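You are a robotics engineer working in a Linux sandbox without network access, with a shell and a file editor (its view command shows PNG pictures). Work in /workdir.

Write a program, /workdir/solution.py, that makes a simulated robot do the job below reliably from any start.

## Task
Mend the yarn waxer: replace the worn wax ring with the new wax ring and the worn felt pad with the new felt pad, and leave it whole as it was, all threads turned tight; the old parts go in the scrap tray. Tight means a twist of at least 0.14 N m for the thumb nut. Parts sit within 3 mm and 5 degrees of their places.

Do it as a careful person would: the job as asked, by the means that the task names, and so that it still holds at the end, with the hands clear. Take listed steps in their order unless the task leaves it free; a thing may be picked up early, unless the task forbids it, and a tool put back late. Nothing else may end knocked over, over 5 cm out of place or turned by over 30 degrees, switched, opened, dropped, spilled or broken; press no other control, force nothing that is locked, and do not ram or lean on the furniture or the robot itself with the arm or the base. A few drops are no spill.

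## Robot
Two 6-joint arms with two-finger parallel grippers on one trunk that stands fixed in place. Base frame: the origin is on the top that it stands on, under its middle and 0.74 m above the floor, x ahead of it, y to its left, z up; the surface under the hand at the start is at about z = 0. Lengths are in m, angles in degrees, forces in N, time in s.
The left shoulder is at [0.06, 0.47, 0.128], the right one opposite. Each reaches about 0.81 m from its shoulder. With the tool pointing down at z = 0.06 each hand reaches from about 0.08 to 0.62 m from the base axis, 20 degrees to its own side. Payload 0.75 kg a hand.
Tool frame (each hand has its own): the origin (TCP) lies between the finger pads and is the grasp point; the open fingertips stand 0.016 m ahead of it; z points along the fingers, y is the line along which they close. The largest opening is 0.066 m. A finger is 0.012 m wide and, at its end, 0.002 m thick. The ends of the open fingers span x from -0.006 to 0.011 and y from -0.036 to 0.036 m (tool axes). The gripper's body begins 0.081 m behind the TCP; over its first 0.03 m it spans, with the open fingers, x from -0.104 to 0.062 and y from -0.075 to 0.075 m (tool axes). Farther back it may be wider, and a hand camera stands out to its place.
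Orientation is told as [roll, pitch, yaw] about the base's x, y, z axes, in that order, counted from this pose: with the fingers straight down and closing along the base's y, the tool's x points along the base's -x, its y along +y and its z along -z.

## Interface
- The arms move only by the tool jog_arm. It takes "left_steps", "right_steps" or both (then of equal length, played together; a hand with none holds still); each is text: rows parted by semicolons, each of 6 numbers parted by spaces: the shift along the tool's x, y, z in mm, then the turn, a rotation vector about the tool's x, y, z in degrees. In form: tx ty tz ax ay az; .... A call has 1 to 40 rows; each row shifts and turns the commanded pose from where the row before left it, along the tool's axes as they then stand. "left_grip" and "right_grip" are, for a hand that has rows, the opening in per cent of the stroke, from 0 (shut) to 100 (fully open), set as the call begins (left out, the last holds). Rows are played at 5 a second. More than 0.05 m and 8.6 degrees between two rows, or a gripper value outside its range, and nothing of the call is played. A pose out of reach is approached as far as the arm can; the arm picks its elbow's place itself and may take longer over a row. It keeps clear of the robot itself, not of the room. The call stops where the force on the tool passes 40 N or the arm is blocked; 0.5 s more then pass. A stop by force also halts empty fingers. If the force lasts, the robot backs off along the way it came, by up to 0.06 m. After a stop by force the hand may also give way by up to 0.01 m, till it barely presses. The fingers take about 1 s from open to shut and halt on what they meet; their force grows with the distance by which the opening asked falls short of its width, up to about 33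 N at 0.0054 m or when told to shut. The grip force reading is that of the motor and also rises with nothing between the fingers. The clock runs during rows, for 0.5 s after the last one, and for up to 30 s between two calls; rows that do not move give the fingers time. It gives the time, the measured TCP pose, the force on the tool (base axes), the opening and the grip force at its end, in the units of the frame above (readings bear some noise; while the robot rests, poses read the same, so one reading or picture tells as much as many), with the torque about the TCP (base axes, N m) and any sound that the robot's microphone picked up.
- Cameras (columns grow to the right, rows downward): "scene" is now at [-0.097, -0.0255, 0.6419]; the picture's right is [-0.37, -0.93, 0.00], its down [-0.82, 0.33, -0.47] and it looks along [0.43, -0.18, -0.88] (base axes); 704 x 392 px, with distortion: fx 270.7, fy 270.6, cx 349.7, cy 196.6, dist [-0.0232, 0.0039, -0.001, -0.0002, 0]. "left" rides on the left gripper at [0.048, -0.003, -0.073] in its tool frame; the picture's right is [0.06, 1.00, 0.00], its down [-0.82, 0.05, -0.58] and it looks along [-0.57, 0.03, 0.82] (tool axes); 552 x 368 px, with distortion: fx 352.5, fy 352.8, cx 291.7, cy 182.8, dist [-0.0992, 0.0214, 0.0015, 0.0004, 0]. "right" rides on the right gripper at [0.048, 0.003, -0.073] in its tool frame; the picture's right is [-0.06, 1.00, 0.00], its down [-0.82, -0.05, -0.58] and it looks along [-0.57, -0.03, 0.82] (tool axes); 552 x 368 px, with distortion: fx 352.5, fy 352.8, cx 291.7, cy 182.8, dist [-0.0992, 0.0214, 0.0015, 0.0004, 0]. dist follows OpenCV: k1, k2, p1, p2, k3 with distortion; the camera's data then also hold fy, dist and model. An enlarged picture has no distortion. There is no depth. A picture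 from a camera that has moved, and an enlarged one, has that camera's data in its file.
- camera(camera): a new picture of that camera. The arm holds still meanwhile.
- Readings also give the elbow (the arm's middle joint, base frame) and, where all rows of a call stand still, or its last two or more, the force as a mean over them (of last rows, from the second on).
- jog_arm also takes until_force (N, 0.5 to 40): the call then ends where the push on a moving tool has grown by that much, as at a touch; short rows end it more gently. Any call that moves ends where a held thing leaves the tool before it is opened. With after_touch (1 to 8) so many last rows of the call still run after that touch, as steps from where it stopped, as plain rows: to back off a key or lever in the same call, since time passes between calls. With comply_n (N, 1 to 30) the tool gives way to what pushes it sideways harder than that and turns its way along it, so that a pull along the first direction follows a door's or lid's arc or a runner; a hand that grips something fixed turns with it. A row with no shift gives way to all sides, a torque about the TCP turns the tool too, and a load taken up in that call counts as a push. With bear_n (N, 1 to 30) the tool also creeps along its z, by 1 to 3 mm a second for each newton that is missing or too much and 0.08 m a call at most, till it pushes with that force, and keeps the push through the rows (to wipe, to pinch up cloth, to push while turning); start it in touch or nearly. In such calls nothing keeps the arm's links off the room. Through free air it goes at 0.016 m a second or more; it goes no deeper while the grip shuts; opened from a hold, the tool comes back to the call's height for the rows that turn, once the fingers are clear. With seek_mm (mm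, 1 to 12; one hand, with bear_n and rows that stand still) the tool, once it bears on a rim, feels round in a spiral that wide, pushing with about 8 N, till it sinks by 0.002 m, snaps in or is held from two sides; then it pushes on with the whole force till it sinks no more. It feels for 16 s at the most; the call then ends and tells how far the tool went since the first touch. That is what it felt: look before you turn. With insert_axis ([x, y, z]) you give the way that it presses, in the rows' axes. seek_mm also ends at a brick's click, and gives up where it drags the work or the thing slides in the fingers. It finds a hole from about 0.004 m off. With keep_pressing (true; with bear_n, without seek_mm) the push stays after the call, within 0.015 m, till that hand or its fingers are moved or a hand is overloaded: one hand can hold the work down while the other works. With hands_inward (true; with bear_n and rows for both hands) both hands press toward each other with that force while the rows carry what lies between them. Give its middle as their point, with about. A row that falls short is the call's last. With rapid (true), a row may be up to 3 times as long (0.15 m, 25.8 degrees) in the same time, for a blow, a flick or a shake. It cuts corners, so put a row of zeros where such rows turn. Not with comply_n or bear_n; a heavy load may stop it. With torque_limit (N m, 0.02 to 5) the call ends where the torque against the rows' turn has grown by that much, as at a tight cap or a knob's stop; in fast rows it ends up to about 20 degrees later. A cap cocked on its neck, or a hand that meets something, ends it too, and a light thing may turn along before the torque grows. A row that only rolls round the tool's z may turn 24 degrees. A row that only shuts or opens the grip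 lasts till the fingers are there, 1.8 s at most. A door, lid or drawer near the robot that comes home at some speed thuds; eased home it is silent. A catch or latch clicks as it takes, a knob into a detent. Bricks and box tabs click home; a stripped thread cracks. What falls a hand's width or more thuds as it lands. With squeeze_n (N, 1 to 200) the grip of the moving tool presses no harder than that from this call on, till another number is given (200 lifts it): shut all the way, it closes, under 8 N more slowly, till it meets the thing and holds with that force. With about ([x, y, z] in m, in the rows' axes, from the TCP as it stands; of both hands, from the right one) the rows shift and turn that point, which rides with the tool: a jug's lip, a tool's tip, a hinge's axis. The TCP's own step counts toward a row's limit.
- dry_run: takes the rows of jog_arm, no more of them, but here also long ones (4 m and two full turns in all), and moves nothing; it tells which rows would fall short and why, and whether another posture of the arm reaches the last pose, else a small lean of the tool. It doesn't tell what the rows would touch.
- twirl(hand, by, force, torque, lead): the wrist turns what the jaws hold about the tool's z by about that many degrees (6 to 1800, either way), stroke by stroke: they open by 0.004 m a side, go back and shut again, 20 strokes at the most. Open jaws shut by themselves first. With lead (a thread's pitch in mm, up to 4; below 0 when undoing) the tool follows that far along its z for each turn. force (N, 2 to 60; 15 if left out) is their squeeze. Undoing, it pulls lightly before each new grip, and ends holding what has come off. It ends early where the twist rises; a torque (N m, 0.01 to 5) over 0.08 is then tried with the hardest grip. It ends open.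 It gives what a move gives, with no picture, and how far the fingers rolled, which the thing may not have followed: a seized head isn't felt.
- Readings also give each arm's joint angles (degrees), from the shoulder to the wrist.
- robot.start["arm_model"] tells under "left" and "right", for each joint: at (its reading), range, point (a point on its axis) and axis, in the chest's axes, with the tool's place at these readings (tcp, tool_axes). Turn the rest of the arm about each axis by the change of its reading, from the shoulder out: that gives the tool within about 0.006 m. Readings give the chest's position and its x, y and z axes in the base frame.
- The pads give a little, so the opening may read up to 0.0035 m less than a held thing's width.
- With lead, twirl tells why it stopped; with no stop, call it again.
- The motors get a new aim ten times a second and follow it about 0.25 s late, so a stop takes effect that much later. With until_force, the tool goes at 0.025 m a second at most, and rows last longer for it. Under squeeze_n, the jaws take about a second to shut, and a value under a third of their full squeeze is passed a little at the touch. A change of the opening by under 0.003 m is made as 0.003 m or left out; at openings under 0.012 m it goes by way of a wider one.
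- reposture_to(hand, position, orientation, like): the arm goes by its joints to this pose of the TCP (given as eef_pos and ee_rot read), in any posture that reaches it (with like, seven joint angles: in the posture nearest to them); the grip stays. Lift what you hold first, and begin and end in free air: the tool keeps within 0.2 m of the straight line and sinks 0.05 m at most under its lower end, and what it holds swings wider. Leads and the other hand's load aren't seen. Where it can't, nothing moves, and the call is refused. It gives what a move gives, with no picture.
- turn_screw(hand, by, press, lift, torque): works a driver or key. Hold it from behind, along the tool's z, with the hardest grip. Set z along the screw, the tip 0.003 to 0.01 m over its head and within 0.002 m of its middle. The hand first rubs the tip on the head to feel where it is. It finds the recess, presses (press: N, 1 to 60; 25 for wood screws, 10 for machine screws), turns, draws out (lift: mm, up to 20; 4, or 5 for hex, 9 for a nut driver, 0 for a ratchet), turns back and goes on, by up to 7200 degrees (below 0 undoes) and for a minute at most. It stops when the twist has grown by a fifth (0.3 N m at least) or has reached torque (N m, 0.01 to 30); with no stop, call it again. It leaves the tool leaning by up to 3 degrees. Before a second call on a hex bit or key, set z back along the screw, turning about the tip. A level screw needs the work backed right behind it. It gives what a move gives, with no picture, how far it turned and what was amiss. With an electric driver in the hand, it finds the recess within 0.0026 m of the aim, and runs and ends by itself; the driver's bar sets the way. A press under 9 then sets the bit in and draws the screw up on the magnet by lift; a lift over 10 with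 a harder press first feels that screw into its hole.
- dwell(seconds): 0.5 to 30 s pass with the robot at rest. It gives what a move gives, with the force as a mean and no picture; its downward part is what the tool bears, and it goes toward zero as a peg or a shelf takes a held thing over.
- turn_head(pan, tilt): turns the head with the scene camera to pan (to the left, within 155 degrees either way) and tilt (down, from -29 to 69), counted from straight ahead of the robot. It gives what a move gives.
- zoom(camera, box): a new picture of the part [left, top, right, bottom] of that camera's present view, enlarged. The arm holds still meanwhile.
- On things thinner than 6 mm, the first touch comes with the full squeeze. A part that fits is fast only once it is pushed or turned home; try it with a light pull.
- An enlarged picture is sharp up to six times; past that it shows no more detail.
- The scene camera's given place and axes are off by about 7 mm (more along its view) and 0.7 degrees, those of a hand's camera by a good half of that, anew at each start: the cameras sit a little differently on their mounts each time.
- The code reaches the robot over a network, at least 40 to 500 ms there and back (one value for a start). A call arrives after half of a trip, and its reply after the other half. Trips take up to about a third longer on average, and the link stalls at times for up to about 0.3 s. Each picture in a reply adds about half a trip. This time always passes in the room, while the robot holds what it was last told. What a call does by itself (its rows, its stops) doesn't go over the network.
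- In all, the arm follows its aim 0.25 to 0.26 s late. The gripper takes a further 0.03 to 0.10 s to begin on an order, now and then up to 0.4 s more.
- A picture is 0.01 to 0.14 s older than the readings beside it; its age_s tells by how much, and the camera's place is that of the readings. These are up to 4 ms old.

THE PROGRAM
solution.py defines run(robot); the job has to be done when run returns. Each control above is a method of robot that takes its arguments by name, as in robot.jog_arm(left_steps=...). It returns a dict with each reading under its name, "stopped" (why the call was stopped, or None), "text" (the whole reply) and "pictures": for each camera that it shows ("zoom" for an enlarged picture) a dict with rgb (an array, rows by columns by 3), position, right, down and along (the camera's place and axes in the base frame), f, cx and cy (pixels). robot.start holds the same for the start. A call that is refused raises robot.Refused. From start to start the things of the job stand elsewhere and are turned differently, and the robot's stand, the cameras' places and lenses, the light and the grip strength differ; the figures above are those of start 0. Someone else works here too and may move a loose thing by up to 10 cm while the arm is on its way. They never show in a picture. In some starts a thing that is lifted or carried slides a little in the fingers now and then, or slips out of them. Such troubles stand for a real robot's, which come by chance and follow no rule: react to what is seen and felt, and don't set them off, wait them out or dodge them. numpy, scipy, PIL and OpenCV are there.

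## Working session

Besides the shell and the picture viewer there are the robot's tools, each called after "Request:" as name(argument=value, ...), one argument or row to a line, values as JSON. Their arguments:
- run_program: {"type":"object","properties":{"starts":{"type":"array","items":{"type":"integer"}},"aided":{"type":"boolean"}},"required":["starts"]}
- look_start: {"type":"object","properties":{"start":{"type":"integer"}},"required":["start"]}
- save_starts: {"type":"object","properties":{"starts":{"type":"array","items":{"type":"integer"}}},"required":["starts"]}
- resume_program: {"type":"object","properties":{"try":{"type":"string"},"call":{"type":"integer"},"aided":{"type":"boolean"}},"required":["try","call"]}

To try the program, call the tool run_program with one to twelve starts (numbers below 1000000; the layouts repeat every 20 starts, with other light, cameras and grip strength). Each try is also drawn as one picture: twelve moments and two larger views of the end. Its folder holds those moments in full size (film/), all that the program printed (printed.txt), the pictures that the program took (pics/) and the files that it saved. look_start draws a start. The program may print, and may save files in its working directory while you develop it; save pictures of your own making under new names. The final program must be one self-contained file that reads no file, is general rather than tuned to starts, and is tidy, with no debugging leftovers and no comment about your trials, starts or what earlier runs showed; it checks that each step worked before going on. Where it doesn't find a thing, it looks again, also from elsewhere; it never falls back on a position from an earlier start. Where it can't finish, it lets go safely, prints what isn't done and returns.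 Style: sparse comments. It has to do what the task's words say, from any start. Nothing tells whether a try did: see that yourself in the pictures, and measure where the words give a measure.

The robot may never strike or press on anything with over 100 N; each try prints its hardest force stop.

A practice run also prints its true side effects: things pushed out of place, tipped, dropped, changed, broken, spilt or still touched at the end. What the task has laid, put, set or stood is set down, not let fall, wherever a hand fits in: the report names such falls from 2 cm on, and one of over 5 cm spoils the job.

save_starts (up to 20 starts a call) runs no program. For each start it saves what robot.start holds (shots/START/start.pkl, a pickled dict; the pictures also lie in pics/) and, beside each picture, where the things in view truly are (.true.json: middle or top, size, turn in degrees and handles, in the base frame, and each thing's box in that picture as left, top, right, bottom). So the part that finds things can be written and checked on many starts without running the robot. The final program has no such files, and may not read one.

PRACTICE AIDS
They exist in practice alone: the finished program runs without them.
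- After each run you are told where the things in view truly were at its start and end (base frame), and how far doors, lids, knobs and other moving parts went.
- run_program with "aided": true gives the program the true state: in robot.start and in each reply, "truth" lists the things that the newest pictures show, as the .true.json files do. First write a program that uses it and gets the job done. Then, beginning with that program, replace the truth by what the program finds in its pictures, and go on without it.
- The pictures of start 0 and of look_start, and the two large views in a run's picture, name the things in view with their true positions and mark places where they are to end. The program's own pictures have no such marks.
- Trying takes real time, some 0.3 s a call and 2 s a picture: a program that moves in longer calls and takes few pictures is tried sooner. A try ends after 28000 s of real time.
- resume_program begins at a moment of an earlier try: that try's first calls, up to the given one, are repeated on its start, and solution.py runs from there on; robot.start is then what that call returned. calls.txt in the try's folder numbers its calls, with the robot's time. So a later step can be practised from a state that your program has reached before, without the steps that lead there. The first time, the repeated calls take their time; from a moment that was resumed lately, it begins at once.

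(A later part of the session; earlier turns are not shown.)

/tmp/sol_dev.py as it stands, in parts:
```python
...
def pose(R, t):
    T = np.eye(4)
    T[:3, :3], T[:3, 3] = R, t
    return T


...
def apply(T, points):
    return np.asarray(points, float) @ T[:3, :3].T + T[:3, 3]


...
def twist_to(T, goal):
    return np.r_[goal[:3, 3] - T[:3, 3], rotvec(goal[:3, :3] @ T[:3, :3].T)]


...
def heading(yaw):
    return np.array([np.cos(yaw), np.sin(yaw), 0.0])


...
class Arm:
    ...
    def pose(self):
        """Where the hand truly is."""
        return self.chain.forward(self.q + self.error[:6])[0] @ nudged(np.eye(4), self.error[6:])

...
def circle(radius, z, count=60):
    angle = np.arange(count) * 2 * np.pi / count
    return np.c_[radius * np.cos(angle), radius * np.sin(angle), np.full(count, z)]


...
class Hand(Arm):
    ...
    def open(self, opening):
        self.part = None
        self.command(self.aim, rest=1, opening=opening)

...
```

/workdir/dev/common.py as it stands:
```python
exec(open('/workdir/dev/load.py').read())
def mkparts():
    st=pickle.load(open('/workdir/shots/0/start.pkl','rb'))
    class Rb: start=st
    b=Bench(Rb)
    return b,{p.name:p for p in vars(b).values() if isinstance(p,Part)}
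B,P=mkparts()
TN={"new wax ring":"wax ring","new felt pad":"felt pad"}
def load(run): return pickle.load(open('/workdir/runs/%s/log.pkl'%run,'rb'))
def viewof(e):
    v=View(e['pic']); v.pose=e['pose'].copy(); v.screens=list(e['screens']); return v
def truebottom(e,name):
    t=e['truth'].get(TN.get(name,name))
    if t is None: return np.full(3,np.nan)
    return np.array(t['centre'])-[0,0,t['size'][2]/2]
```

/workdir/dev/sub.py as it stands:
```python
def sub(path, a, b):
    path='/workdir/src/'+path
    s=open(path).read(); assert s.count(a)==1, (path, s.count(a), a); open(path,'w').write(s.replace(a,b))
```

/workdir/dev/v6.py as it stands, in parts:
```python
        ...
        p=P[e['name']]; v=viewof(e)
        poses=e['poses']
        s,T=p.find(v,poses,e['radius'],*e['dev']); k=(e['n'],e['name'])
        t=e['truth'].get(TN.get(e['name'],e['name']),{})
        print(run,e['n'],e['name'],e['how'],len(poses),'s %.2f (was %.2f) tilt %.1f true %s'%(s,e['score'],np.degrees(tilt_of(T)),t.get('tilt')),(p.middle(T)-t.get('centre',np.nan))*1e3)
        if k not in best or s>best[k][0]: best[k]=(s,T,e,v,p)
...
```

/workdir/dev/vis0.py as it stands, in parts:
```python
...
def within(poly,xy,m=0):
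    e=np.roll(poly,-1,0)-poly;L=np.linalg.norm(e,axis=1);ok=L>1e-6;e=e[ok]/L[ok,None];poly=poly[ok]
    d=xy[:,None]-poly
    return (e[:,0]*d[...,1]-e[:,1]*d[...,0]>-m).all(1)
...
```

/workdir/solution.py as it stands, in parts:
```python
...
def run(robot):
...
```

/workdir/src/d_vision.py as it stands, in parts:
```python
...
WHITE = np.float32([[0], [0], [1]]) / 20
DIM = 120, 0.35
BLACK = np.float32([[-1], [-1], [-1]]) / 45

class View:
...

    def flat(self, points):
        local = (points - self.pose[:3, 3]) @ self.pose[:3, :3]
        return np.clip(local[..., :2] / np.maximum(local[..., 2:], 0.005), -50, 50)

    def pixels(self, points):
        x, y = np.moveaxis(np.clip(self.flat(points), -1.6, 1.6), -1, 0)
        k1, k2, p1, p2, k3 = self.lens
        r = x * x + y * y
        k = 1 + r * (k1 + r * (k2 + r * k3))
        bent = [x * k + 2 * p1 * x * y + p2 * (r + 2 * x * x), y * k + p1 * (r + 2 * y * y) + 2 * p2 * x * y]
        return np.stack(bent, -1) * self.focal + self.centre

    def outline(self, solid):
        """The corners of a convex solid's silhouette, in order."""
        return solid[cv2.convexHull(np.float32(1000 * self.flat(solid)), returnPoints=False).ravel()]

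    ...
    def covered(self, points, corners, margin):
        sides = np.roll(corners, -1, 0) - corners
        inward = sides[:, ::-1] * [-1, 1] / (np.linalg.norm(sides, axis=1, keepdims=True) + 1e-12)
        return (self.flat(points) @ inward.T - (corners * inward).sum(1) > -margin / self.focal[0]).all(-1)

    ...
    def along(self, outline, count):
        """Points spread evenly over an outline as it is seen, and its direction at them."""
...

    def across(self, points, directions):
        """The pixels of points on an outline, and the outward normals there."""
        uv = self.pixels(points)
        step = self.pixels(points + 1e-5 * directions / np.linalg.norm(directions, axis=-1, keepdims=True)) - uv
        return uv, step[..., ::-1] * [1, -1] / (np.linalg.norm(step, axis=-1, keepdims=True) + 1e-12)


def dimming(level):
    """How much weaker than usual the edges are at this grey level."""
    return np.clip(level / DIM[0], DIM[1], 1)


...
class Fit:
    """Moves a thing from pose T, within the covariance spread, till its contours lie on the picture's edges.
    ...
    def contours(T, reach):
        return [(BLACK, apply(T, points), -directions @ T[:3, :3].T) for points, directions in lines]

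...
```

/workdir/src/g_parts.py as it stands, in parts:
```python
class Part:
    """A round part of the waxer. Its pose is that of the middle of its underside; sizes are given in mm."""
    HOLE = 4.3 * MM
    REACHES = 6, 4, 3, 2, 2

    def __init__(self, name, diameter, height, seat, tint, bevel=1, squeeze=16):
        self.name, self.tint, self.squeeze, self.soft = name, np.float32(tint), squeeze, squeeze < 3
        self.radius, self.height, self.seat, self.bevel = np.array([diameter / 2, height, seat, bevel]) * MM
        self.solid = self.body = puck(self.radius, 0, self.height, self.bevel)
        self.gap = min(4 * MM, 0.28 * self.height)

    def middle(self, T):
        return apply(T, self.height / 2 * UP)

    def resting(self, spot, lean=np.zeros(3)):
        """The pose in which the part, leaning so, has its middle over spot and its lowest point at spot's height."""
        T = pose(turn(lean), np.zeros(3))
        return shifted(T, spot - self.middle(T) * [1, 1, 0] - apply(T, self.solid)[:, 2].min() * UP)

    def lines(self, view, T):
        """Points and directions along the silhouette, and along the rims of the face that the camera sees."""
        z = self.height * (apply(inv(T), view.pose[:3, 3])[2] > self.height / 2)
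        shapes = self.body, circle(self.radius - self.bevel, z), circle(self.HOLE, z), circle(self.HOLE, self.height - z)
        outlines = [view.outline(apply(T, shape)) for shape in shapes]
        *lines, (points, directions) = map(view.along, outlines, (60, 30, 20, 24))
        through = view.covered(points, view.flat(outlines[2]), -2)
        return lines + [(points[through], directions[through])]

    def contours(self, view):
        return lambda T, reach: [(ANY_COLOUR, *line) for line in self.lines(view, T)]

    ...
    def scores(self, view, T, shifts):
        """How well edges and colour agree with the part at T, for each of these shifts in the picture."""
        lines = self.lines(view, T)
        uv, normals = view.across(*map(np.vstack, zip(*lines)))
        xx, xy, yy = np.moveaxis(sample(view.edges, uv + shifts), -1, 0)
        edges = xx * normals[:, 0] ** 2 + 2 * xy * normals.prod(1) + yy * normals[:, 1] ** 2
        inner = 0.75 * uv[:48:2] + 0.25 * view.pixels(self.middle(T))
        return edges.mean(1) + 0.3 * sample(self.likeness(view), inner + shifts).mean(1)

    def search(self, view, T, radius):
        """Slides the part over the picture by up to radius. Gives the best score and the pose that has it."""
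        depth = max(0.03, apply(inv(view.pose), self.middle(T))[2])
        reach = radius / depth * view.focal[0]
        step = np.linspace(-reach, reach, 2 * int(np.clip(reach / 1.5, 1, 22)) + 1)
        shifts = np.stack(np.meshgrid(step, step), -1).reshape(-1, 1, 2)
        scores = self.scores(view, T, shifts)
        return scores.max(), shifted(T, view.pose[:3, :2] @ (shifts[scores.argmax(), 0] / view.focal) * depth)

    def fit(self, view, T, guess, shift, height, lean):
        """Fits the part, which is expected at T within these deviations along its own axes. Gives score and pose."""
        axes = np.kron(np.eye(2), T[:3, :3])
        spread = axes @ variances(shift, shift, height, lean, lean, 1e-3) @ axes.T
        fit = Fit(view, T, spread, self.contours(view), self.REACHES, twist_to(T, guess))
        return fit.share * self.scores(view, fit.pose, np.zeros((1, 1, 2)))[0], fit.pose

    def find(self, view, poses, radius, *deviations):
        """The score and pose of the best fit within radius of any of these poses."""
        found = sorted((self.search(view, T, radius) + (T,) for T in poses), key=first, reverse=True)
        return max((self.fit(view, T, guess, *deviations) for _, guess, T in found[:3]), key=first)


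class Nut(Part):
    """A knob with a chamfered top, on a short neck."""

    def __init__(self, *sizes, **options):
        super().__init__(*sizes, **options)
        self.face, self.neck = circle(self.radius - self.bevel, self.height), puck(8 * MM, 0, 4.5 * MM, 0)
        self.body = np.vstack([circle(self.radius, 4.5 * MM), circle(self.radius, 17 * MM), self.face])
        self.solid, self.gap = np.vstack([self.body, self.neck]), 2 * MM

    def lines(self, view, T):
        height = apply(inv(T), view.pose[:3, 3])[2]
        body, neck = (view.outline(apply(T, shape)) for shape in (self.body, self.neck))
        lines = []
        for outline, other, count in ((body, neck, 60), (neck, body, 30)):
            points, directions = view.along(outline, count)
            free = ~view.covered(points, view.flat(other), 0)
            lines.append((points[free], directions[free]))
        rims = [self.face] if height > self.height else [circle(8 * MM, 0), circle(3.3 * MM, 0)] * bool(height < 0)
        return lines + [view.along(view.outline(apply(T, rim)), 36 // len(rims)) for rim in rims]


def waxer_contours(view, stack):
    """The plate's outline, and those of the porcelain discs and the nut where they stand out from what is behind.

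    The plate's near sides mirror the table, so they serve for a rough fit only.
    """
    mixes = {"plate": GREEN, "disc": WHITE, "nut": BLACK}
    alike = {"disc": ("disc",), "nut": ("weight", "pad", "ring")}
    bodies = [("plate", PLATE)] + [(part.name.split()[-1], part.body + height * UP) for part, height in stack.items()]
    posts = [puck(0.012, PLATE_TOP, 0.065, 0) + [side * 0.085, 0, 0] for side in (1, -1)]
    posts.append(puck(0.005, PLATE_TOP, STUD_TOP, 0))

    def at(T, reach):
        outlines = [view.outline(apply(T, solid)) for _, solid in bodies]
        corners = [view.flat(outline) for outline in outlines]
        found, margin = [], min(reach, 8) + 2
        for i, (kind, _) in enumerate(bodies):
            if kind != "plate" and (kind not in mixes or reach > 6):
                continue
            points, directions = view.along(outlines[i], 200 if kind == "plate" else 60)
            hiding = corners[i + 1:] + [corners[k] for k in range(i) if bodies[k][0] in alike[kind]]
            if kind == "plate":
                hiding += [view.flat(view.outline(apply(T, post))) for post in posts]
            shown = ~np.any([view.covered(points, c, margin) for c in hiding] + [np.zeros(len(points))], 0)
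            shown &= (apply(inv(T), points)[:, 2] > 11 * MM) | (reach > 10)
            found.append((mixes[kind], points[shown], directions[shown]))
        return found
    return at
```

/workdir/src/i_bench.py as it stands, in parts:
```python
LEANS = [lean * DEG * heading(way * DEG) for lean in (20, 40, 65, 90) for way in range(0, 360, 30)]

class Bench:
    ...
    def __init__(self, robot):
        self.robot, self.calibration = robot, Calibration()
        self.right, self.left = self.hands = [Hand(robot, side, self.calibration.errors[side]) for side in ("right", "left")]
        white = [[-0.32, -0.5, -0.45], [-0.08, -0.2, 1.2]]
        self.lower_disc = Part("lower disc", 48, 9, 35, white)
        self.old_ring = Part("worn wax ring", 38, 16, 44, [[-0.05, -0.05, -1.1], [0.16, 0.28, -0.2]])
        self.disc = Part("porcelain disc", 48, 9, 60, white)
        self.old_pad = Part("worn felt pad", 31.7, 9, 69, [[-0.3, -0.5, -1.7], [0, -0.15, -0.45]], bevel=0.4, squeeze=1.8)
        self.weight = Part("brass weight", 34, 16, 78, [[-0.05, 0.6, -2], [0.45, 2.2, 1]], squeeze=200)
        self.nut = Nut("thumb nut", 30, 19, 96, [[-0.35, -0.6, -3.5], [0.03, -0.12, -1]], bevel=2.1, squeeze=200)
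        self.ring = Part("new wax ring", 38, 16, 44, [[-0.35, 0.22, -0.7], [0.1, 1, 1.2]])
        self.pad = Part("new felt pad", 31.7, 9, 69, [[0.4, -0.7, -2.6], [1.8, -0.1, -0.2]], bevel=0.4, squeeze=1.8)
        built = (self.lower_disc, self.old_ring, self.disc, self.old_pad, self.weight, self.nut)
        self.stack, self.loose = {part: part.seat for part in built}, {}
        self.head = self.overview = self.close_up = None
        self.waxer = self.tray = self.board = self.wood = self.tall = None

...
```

```bash
cd /workdir && python3 - <<'P'
exec(open('/workdir/dev/sub.py').read())
sub('g_parts.py',"    REACHES = 6, 4, 3, 2, 2\n","    ROUGHNESS = 0.0\n")
sub('g_parts.py',"        fit = Fit(view, T, spread, self.contours(view), self.REACHES, twist_to(T, guess))\n",
"""        reaches = np.maximum([6, 4, 3, 2, 2], self.ROUGHNESS * view.focal[0] / view.depth(self.middle(guess)))
        fit = Fit(view, T, spread, self.contours(view), reaches, twist_to(T, guess))
""")
sub('g_parts.py',"        depth = max(0.03, apply(inv(view.pose), self.middle(T))[2])\n","        depth = view.depth(self.middle(T))\n")
sub('g_parts.py','''    """A knob with a chamfered top, on a short neck."""\n''','''    """A fluted knob with a chamfered top, on a short neck."""\n    ROUGHNESS = 1 * MM\n''')
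sub('d_vision.py',"    def flat(self, points):","""    def depth(self, point):
        return max(0.03, (point - self.pose[:3, 3]) @ self.pose[:3, 2])

    def flat(self, points):""")
sub('d_vision.py',"DIM = 120, 0.35\n","")
sub('d_vision.py',"level / DIM[0], DIM[1], 1","level / 120, 0.35, 1")
sub('i_bench.py',"[0.03, -0.12, -1]]","[0.03, -0.12, -0.8]]")
P
G=0.55 python3 dev/v6.py 4 300 035_start12:463,480,485,488,498,501,511,513,545,547 035_start0:437
```

```text
035_start12 463 thumb nut measure_hold 15 s 0.83 (was 0.63) tilt 0.5 true 1 [-3.56  4.54  0.5 ]
035_start12 463 thumb nut measure_hold 1 s 0.81 (was 0.26) tilt 0.9 true 1 [-3.4   4.95 -0.27]
035_start12 480 thumb nut identify 5 s 0.21 (was 0.05) tilt 0.2 true 90 [  4.25   0.41 -19.74]
035_start12 480 thumb nut identify 48 s 0.39 (was 0.19) tilt 81.3 true 90 [-6.1   1.7  -0.91]
035_start12 485 thumb nut find_on_spindle 4 s 0.00 (was 0.01) tilt 0.6 true 90 [ 7.28 42.76 83.06]
035_start12 485 thumb nut identify 5 s 0.41 (was 0.33) tilt 0.1 true 90 [-1.82  7.76 -7.21]
035_start12 485 thumb nut identify 48 s 0.58 (was 0.41) tilt 23.4 true 90 [-4.59  4.65 -1.18]
035_start12 485 thumb nut identify 5 s 0.11 (was 0.15) tilt 0.4 true 90 [179.26 208.96  -4.96]
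035_start12 485 thumb nut identify 48 s 0.30 (was 0.18) tilt 35.1 true 90 [190.87 224.23 -21.03]
035_start12 485 thumb nut identify 5 s 0.20 (was 0.16) tilt 0.3 true 90 [38.56 91.59  3.71]
035_start12 485 thumb nut identify 48 s 0.30 (was 0.27) tilt 35.0 true 90 [ 45.05 102.02  -7.59]
035_start12 485 thumb nut identify 5 s 0.14 (was 0.16) tilt 0.3 true 90 [164.85 215.69 -32.66]
035_start12 485 thumb nut identify 48 s 0.30 (was 0.17) tilt 35.8 true 90 [182.98 214.83 -13.84]
035_start12 488 thumb nut identify 5 s 0.32 (was 0.20) tilt 0.3 true 90 [-6.58  2.3  -0.55]
035_start12 488 thumb nut identify 48 s 0.51 (was 0.23) tilt 36.8 true 90 [ -2.29   5.38 -10.56]
035_start12 498 thumb nut find_on_spindle 4 s 0.07 (was 0.02) tilt 0.8 true 90 [ 7.7  42.44 76.1 ]
035_start12 498 thumb nut identify 5 s 0.50 (was 0.48) tilt 0.3 true 90 [-4.15  3.76 -0.35]
035_start12 498 thumb nut identify 48 s 0.94 (was 0.61) tilt 88.3 true 90 [-5.32  1.91  2.96]
035_start12 498 thumb nut identify 5 s 0.17 (was 0.21) tilt 0.2 true 90 [ 50.95 205.66 -25.32]
035_start12 498 thumb nut identify 48 s 0.27 (was 0.28) tilt 87.1 true 90 [ 53.91 200.27 -21.8 ]
035_start12 498 thumb nut identify 5 s 0.22 (was 0.22) tilt 0.1 true 90 [ 22.26  90.61 -10.27]
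035_start12 498 thumb nut identify 48 s 0.29 (was 0.27) tilt 55.7 true 90 [22.72 90.9  -9.83]
035_start12 498 thumb nut identify 5 s 0.11 (was 0.15) tilt 0.3 true 90 [184.6  216.53 -18.83]
035_start12 498 thumb nut identify 48 s 0.48 (was 0.19) tilt 31.7 true 90 [191.91 221.67 -30.13]
035_start12 501 thumb nut identify 5 s 0.26 (was 0.11) tilt 0.4 true 90 [-10.32   0.49   4.93]
035_start12 501 thumb nut identify 48 s 0.72 (was 0.39) tilt 88.8 true 90 [-5.47  3.84  0.73]
035_start12 511 thumb nut find_on_spindle 4 s 0.06 (was 0.03) tilt 0.9 true 90 [ 7.07 42.28 76.12]
035_start12 511 thumb nut identify 5 s 0.48 (was 0.44) tilt 0.1 true 90 [-3.53  6.58 -4.49]
035_start12 511 thumb nut identify 48 s 0.92 (was 0.56) tilt 87.9 true 90 [-5.06  3.15  0.91]
035_start12 511 thumb nut identify 5 s 0.21 (was 0.20) tilt 0.1 true 90 [ 21.92  91.82 -13.99]
035_start12 511 thumb nut identify 48 s 0.28 (was 0.31) tilt 49.4 true 90 [14.52 72.59  5.61]
035_start12 511 thumb nut identify 5 s 0.20 (was 0.17) tilt 0.2 true 90 [ 47.66 200.17 -21.84]
035_start12 511 thumb nut identify 48 s 0.34 (was 0.26) tilt 86.1 true 90 [ 53.19 201.67 -23.3 ]
035_start12 511 thumb nut identify 5 s 0.13 (was 0.17) tilt 0.3 true 90 [181.61 206.88 -25.89]
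035_start12 511 thumb nut identify 48 s 0.46 (was 0.18) tilt 31.7 true 90 [189.76 218.38 -28.21]
035_start12 513 thumb nut find_on_spindle 4 s -0.00 (was -0.01) tilt 0.3 true 90 [ 5.53 41.3  84.39]
035_start12 513 thumb nut identify 5 s 0.33 (was 0.34) tilt 0.1 true 90 [-291.02  126.85  -26.49]
035_start12 513 thumb nut identify 48 s 0.72 (was 0.45) tilt 35.4 true 90 [-261.36  108.57   -9.13]
035_start12 513 thumb nut identify 5 s 0.24 (was 0.14) tilt 0.4 true 90 [-16.43  18.3  -20.37]
035_start12 513 thumb nut identify 48 s 0.60 (was 0.49) tilt 89.1 true 90 [-4.68  1.63 -3.19]
035_start12 513 thumb nut identify 5 s 0.21 (was 0.15) tilt 0.4 true 90 [-9.59 81.34 -5.07]
035_start12 513 thumb nut identify 48 s 0.37 (was 0.33) tilt 49.2 true 90 [-1.18 61.06 15.  ]
035_start12 513 thumb nut identify 5 s 0.16 (was 0.10) tilt 0.0 true 90 [ 20.44 181.16 -10.01]
035_start12 513 thumb nut identify 48 s 0.26 (was 0.25) tilt 89.3 true 90 [ 11.93 187.61 -14.65]
035_start12 545 thumb nut find_on_spindle 4 s 0.00 (was 0.00) tilt 0.0 true 90 [ 5.58 41.69 73.19]
035_start12 545 thumb nut identify 5 s 0.45 (was 0.40) tilt 0.2 true 90 [-253.27  170.59  -33.68]
035_start12 545 thumb nut identify 48 s 0.69 (was 0.44) tilt 87.7 true 90 [-240.85  146.88  -16.75]
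035_start12 545 thumb nut identify 5 s 0.13 (was 0.14) tilt 0.0 true 90 [47.47 81.2   8.95]
035_start12 545 thumb nut identify 48 s 0.30 (was 0.20) tilt 85.1 true 90 [ 32.71  94.04 -13.92]
035_start12 545 thumb nut identify 5 s 0.12 (was 0.15) tilt 0.0 true 90 [ 55.65 103.84  -7.79]
035_start12 545 thumb nut identify 48 s 0.29 (was 0.17) tilt 35.3 true 90 [ 56.6  124.58 -16.16]
035_start12 545 thumb nut identify 5 s 0.19 (was 0.19) tilt 0.1 true 90 [-6.14  0.81 -5.11]
035_start12 545 thumb nut identify 48 s 0.42 (was 0.20) tilt 86.8 true 90 [-0.88 -0.19 -3.55]
035_start12 547 thumb nut find_on_spindle 4 s 0.10 (was 0.03) tilt 0.4 true 90 [ 7.28 42.45 67.16]
035_start12 547 thumb nut identify 5 s 0.47 (was 0.39) tilt 0.3 true 90 [ -5.13  17.   -17.65]
035_start12 547 thumb nut identify 48 s 0.50 (was 0.39) tilt 18.4 true 90 [ -4.3   11.65 -10.66]
035_start12 547 thumb nut identify 5 s 0.25 (was 0.26) tilt 0.2 true 90 [  0.88 110.34 -11.96]
035_start12 547 thumb nut identify 48 s 0.27 (was 0.33) tilt 38.3 true 90 [ 11.37 113.   -14.7 ]
035_start12 547 thumb nut identify 5 s 0.16 (was 0.27) tilt 0.4 true 90 [392.64 408.6  -30.7 ]
035_start12 547 thumb nut identify 48 s 0.40 (was 0.38) tilt 84.0 true 90 [385.7  388.44 -20.38]
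035_start12 547 thumb nut identify 5 s 0.29 (was 0.25) tilt 0.6 true 90 [ 5.25 92.78  6.88]
035_start12 547 thumb nut identify 48 s 0.29 (was 0.33) tilt 55.2 true 90 [11.78 76.21 -4.99]
035_start0 437 thumb nut measure_hold 15 s 0.83 (was 0.72) tilt 27.9 true 28 [ 8.14 -0.45 -0.66]
035_start0 437 thumb nut measure_hold 1 s 0.42 (was 0.62) tilt 0.2 true 28 [ 7.98 -0.74 -0.51]
```

View /workdir/pics/m.png

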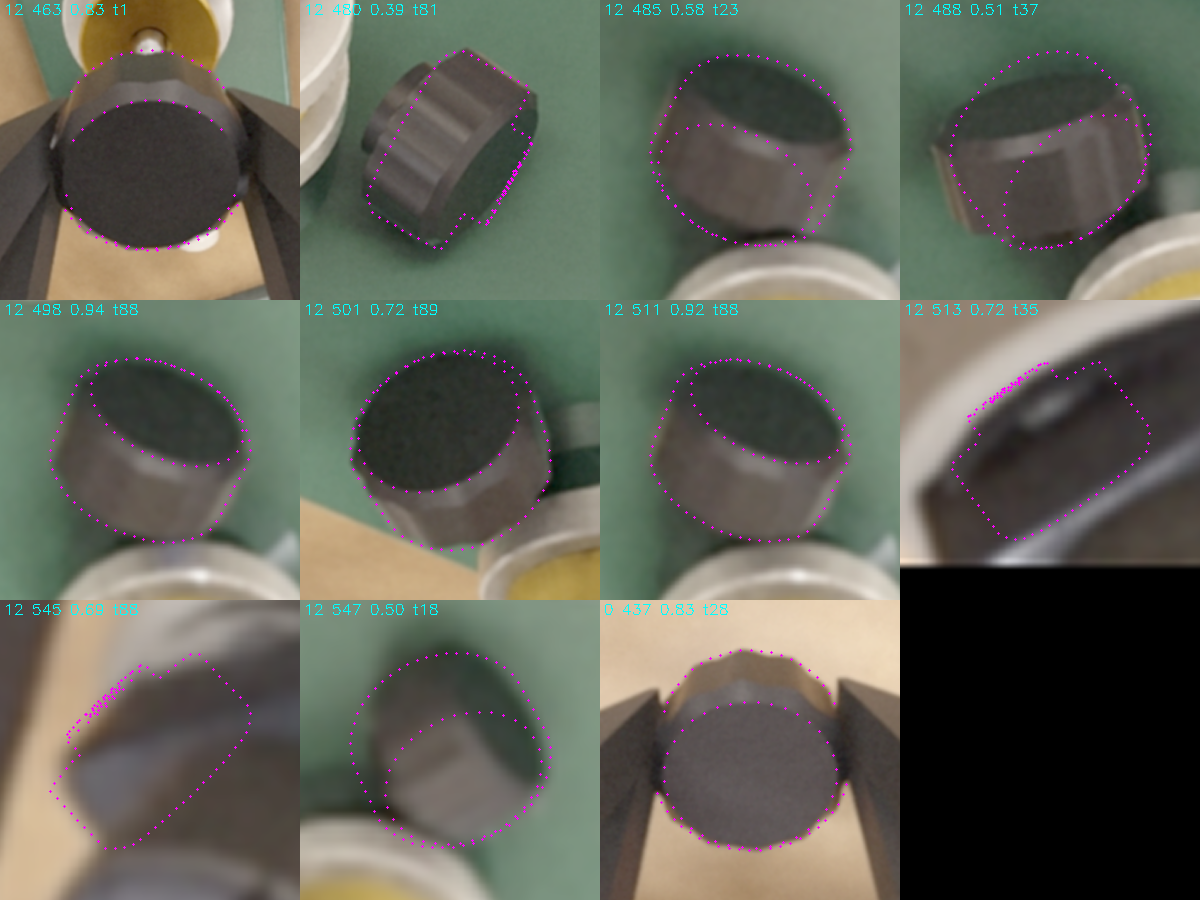

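```bash
cd /workdir && python3 - <<'P'
exec(open('/workdir/dev/sub.py').read())
s=open('src/g_parts.py').read()
a=s.index('        z = self.height * (apply(inv(T), view.pose[:3, 3])[2] > self.height / 2)'); b=s.index('    def contours(self, view):')
s=s[:a]+'''        z = self.height * (apply(inv(T), view.pose[:3, 3])[2] > self.height / 2)
        shapes = self.body, circle(self.radius - self.bevel, z), circle(self.HOLE, z), circle(self.HOLE, self.height - z)
        body, face, hole, far_hole = (view.outline(apply(T, shape)) for shape in shapes)
        return [view.along(body, 60), view.within(face, 30, body), view.within(hole, 20, body),
                view.within(far_hole, 24, hole)]

'''+s[b:]
a=s.index('        height = apply(inv(T), view.pose[:3, 3])[2]\n'); b=s.index('def waxer_contours')
s=s[:a]+'''        height = apply(inv(T), view.pose[:3, 3])[2]
        shapes = self.body, self.neck, self.face, circle(self.radius, 4.5 * MM), circle(8 * MM, 0), circle(3.3 * MM, 0)
        body, neck, face, underside, end, hole = (view.outline(apply(T, shape)) for shape in shapes)
        rims = [(face, 40)] if height > self.height else [(underside, 30), (end, 20), (hole, 12)] if height < 0 else []
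        lines = [view.without(body, 60, neck), view.without(neck, 30, body)]
        return lines + [view.within(rim, count, body) for rim, count in rims]


'''+s[b:]
s=s.replace('''        found = sorted((self.search(view, T, radius) + (T,) for T in poses), key=first, reverse=True)
        return max((self.fit(view, T, guess, *deviations) for _, guess, T in found[:3]), key=first)''',
'''        found = sorted((self.search(view, T, radius) + (T,) for T in poses), key=first, reverse=True)
        return max((self.fit(view, T, guess, *deviations) for _, guess, T in found[:3 + len(poses) // 6]), key=first)''')
s=s.replace('''        lines = self.lines(view, T)
        uv, normals = view.across(*map(np.vstack, zip(*lines)))
''','''        uv, normals = view.across(*map(np.vstack, zip(*self.lines(view, T))))
''')
open('src/g_parts.py','w').write(s)
sub('d_vision.py','''    def across(self, points, directions):''','''    def within(self, outline, count, other):
        """The same for what lies well within another outline."""
        points, directions = self.along(outline, count)
        inside = self.covered(points, self.flat(other), -np.ptp(self.pixels(other), axis=0).max() / 25)
        return points[inside], directions[inside]

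    def without(self, outline, count, other):
        points, directions = self.along(outline, count)
        outside = ~self.covered(points, self.flat(other), 0)
        return points[outside], directions[outside]

    def across(self, points, directions):''')
sub('i_bench.py','LEANS = [lean * DEG * heading(way * DEG) for lean in (20, 40, 65, 90) for way in range(0, 360, 30)]',
'LEANS = [lean * DEG * heading(way * DEG) for lean, step in ((20, 30), (40, 30), (65, 30), (90, 12), (180, 360))\n         for way in range(0, 360, step)]')
s=open('dev/v6.py').read()
s=s.replace("        poses=e['poses']\n","        poses=e['poses']\n        if len(poses)==48: q=p.middle(poses[0]); q[2]=apply(poses[0],p.solid)[:,2].min(); poses=[p.resting(q,l) for l in LEANS]\n")
s=s.replace("        print(run,","        if s>0.35: print(run,")
open('dev/v6.py','w').write(s)
P
G=0.55 python3 dev/v6.py 4 300 035_start12:463,480,485,488,498,501,511,513,545,547 035_start0:437; OMP_NUM_THREADS=1 python3 dev/bench.py 034_start1,035_start0,035_start2,035_start3,035_start13,035_start6 "pass"
```

```text
035_start12 463 thumb nut measure_hold 15 s 0.85 (was 0.63) tilt 0.4 true 1 [-3.48  4.83 -0.21]
035_start12 463 thumb nut measure_hold 1 s 0.85 (was 0.26) tilt 0.8 true 1 [-3.34  5.07 -0.66]
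035_start12 480 thumb nut identify 67 s 0.79 (was 0.19) tilt 89.6 true 90 [-5.01  4.33  1.49]
035_start12 485 thumb nut identify 5 s 0.40 (was 0.33) tilt 0.1 true 90 [-1.8   7.51 -6.74]
035_start12 485 thumb nut identify 67 s 0.97 (was 0.41) tilt 88.0 true 90 [-4.22  4.11 -0.56]
035_start12 488 thumb nut identify 67 s 0.73 (was 0.23) tilt 89.7 true 90 [-4.89  3.79  3.15]
035_start12 498 thumb nut identify 5 s 0.46 (was 0.48) tilt 0.3 true 90 [-2.89  5.87 -3.64]
035_start12 498 thumb nut identify 67 s 0.95 (was 0.61) tilt 87.9 true 90 [-4.94  2.72  1.63]
035_start12 501 thumb nut identify 67 s 0.75 (was 0.39) tilt 88.6 true 90 [-4.75  4.18  0.22]
035_start12 511 thumb nut identify 5 s 0.46 (was 0.44) tilt 0.3 true 90 [-3.08  6.15 -4.6 ]
035_start12 511 thumb nut identify 67 s 0.93 (was 0.56) tilt 87.8 true 90 [-4.86  3.68  0.06]
035_start12 513 thumb nut identify 67 s 0.53 (was 0.45) tilt 35.7 true 90 [-271.72  116.11  -15.39]
035_start12 513 thumb nut identify 67 s 0.72 (was 0.49) tilt 89.6 true 90 [-6.91  4.69 -2.57]
035_start12 545 thumb nut identify 5 s 0.47 (was 0.40) tilt 0.1 true 90 [-251.56  161.35  -27.98]
035_start12 545 thumb nut identify 67 s 0.59 (was 0.44) tilt 65.4 true 90 [-243.76  149.9   -19.34]
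035_start12 547 thumb nut identify 5 s 0.45 (was 0.39) tilt 0.4 true 90 [ -5.66  17.31 -17.74]
035_start12 547 thumb nut identify 67 s 0.60 (was 0.39) tilt 84.1 true 90 [-5.99 -0.56  2.75]
035_start0 437 thumb nut measure_hold 15 s 0.82 (was 0.72) tilt 28.0 true 28 [ 8.2  -0.39 -1.08]
035_start0 437 thumb nut measure_hold 1 s 0.40 (was 0.62) tilt 0.2 true 28 [ 7.97 -0.74 -0.44]
brass weight    find_on_spindle 1 n 5 s0.93/0.86 t 1.3/ 1.7 z-0.6±0.2 | s0.81/0.75 t 0.7/ 2.1 z-0.4±0.2
brass weight    identify        0 n 6 s0.90/0.65 t 1.0/ 1.3 z-1.9±2.5 | s0.76/0.61 t 0.9/ 1.4 z-1.7±2.3
brass weight    measure         0 n 5 s0.83/0.80 t 1.5/ 2.0 z-0.9±0.2 | s0.92/0.87 t 1.1/ 1.4 z-0.8±0.2
brass weight    measure_hold    0 n23 s0.69/0.40 t 1.1/ 2.8 z 0.4±0.9 | s0.84/0.68 t 0.9/ 3.5 z 0.2±0.6
brass weight    measure_hold    1 n23 s0.71/0.63 t 1.5/ 3.2 z 0.4±0.3 | s0.87/0.80 t 0.9/ 4.4 z 0.2±0.4
new felt pad    find_on_spindle 1 n 5 s0.93/0.91 t 1.3/ 1.9 z-0.2±0.2 | s0.77/0.74 t 1.6/ 2.6 z-0.2±0.2
new felt pad    identify        0 n16 s1.05/0.91 t 0.6/ 1.0 z-3.3±2.2 | s0.98/0.72 t 1.1/ 1.8 z-0.9±1.6
new felt pad    measure         0 n10 s1.05/0.94 t 1.3/ 4.1 z-1.5±1.2 | s0.97/0.82 t 1.6/ 6.2 z-1.0±1.2
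new felt pad    measure_hold    0 n25 s0.79/0.49 t 2.9/15.3 z-1.8±1.5 | s0.95/0.70 t 3.6/15.4 z-1.6±1.4
new felt pad    measure_hold    1 n25 s0.84/0.75 t 5.7/17.0 z-2.4±2.3 | s0.97/0.71 t 5.0/ 7.8 z-1.7±1.5
new wax ring    identify        0 n16 s1.14/0.42 t 0.6/35.6 z-2.4±2.2 | s0.95/0.35 t 0.5/35.7 z-1.5±2.8
new wax ring    measure         0 n10 s1.13/0.75 t 1.1/ 2.2 z-0.6±1.0 | s0.98/0.75 t 0.9/ 1.2 z-0.6±1.0
new wax ring    measure_hold    0 n21 s0.82/0.50 t 1.5/ 3.1 z-0.2±0.9 | s0.84/0.56 t 0.6/ 3.0 z-0.1±0.9
new wax ring    measure_hold    1 n21 s0.82/0.48 t 1.9/ 3.3 z-0.3±1.0 | s0.88/0.57 t 1.1/ 4.5 z-0.1±1.0
porcelain disc  find_on_spindle 1 n 5 s0.87/0.85 t 0.3/ 0.5 z-1.2±0.4 | s0.57/0.54 t 0.8/ 1.1 z-0.9±0.3
porcelain disc  identify        0 n 5 s1.03/1.00 t 0.6/ 0.7 z-1.7±1.1 | s0.95/0.91 t 1.0/ 1.1 z-1.1±1.1
porcelain disc  measure         0 n 5 s1.03/0.97 t 0.5/ 1.2 z-1.1±1.0 | s0.99/0.94 t 1.4/ 1.8 z-0.9±1.0
porcelain disc  measure_hold    0 n20 s0.81/0.70 t 0.5/ 1.1 z-0.6±37.6 | s0.91/0.81 t 1.6/ 2.9 z-0.7±37.6
porcelain disc  measure_hold    1 n20 s0.82/0.74 t 1.0/ 4.6 z-1.0±37.8 | s0.89/0.81 t 2.3/ 7.3 z-0.9±37.7
thumb nut       find_on_spindle 0 n 5 s0.69/0.62 t 2.5/ 3.1 z 1.2±0.3 | s0.79/0.71 t 0.7/ 0.9 z 0.4±0.3
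thumb nut       identify        0 n 6 s0.72/0.60 t 0.2/ 0.2 z 2.8±0.9 | s0.89/0.74 t 0.3/ 0.5 z 0.2±0.7
thumb nut       measure         0 n 6 s0.71/0.61 t 0.2/ 0.3 z 2.0±0.9 | s1.00/0.94 t 0.4/ 0.5 z 0.0±0.7
thumb nut       measure_hold    0 n24 s0.57/0.47 t 0.6/27.9 z 1.6±0.6 | s0.78/0.40 t 0.4/27.8 z-0.0±0.6
thumb nut       measure_hold    1 n24 s0.59/0.48 t 3.0/28.8 z 1.4±0.6 | s0.81/0.74 t 0.3/ 0.9 z-0.4±0.7
worn felt pad   find_on_spindle 1 n12 s0.78/0.72 t 0.5/ 0.7 z-0.0±0.3 | s0.69/0.62 t 0.7/ 1.0 z 0.5±0.5
worn felt pad   identify        0 n12 s0.94/0.74 t 0.4/180.0 z 0.6±1.6 | s0.99/0.79 t 0.3/179.8 z 1.0±1.9
worn felt pad   measure_hold    0 n15 s0.40/0.29 t 1.8/177.6 z-0.6±1.1 | s0.58/0.39 t 2.4/176.3 z-1.2±0.9
worn felt pad   measure_hold    1 n16 s0.46/0.30 t21.4/174.3 z-3.1±2.3 | s0.63/0.43 t 5.8/174.7 z-2.0±2.0
worn wax ring   identify        0 n10 s0.84/0.70 t 0.6/ 0.9 z 1.8±2.6 | s0.86/0.66 t 1.1/ 1.2 z 2.0±2.4
worn wax ring   measure_hold    0 n15 s0.70/0.57 t 1.8/ 3.8 z 0.1±0.9 | s0.80/0.61 t 0.3/ 4.0 z 0.2±0.9
worn wax ring   measure_hold    1 n15 s0.75/0.56 t 2.7/ 4.2 z 0.0±0.9 | s0.79/0.61 t 0.3/ 4.0 z 0.2±0.9
```

View /workdir/pics/m.png

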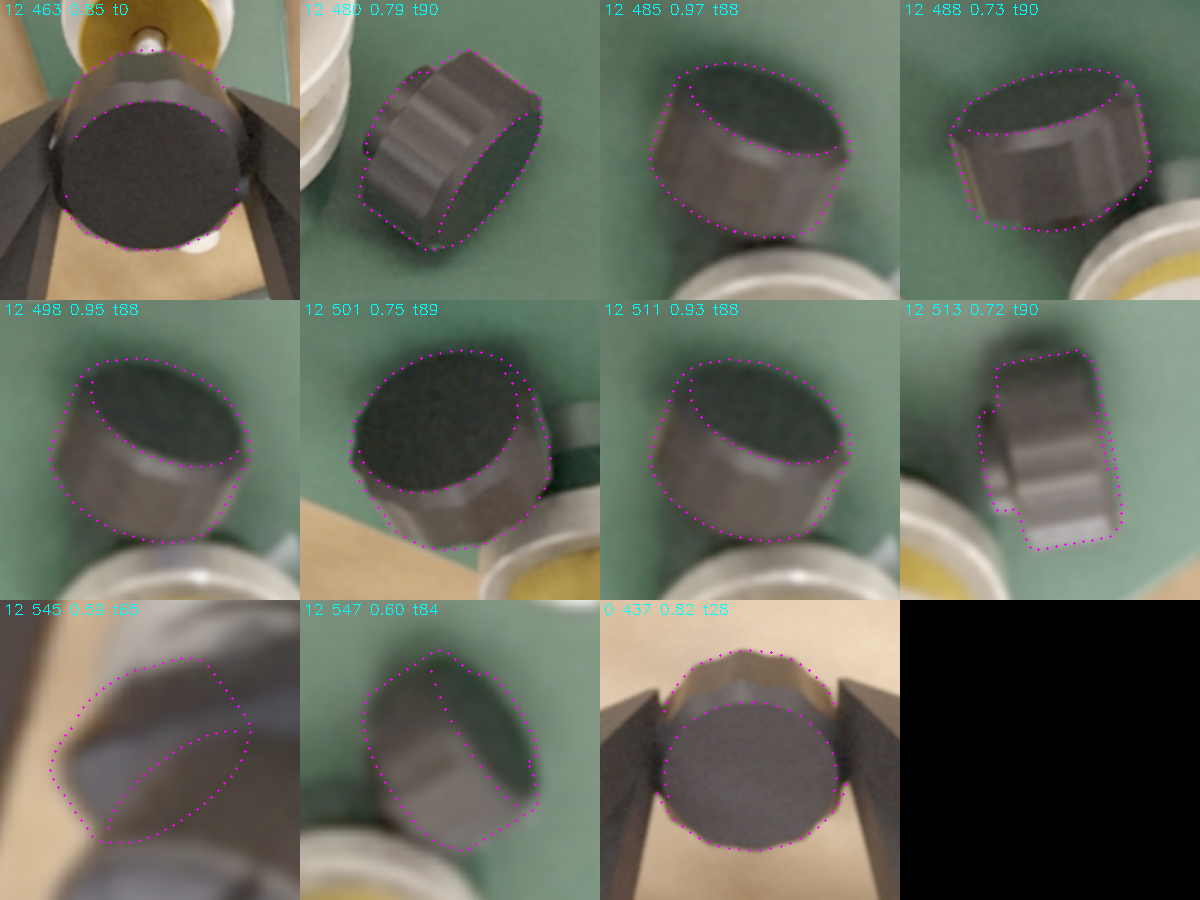

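```bash
cd /workdir && grep -h "find_on_spindle" runs/035_start{0,2,3}/log.txt | cut -c1-70 | grep -v "score -\?0\.[0-2]" | head -40 | awk '{print $1,$3,$4,$5}' | tr '\n' ';'; echo; python3 - <<'P'
import re,subprocess
a=[]
for r in ('035_start0','035_start2'):
    ns=[re.search(r'find\[(\d+)',l).group(1) for l in open('/workdir/runs/%s/log.txt'%r) if 'find_on_spindle' in l and re.search(r'score 0\.[5-9]|score 1',l) and 'worn' not in l]
    a.append(r+':'+','.join(ns[:4]))
subprocess.run(['python3','dev/v6.py','4','300',*a],env=dict(__import__('os').environ,G='1.2'))
P
```

```text
find[158] worn felt pad;find[301] new wax ring;find[330] porcelain disc 16;find[386] new felt pad;find[421] brass weight 10;find[573] thumb nut 4;find[265] new wax ring;find[294] porcelain disc 16;find[349] new felt pad;find[376] brass weight 10;find[507] thumb nut 4;find[266] new wax ring;find[295] porcelain disc 16;find[350] new felt pad;find[377] brass weight 10;find[507] thumb nut 4;
035_start0 301 new wax ring find_on_spindle 21 s 0.87 (was 0.95) tilt 2.6 true 0 [ 1.77  2.66 -0.13]
035_start0 330 porcelain disc find_on_spindle 16 s 0.57 (was 0.86) tilt 0.6 true 0 [ 2.49  3.59 -1.43]
035_start0 386 new felt pad find_on_spindle 13 s 0.77 (was 0.94) tilt 1.6 true 0 [ 2.36  2.96 -0.5 ]
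035_start0 421 brass weight find_on_spindle 10 s 0.75 (was 0.93) tilt 1.6 true 0 [ 2.53  3.55 -0.57]
035_start2 265 new wax ring find_on_spindle 21 s 0.85 (was 0.99) tilt 2.6 true 0 [ 3.75 -2.5   0.42]
035_start2 294 porcelain disc find_on_spindle 16 s 0.54 (was 0.85) tilt 1.1 true 0 [ 4.98 -1.25 -0.88]
035_start2 349 new felt pad find_on_spindle 13 s 0.76 (was 0.93) tilt 2.2 true 0 [ 4.44 -1.62  0.24]
035_start2 376 brass weight find_on_spindle 10 s 0.77 (was 0.89) tilt 0.3 true 0 [ 5.01 -1.31 -0.42]
```

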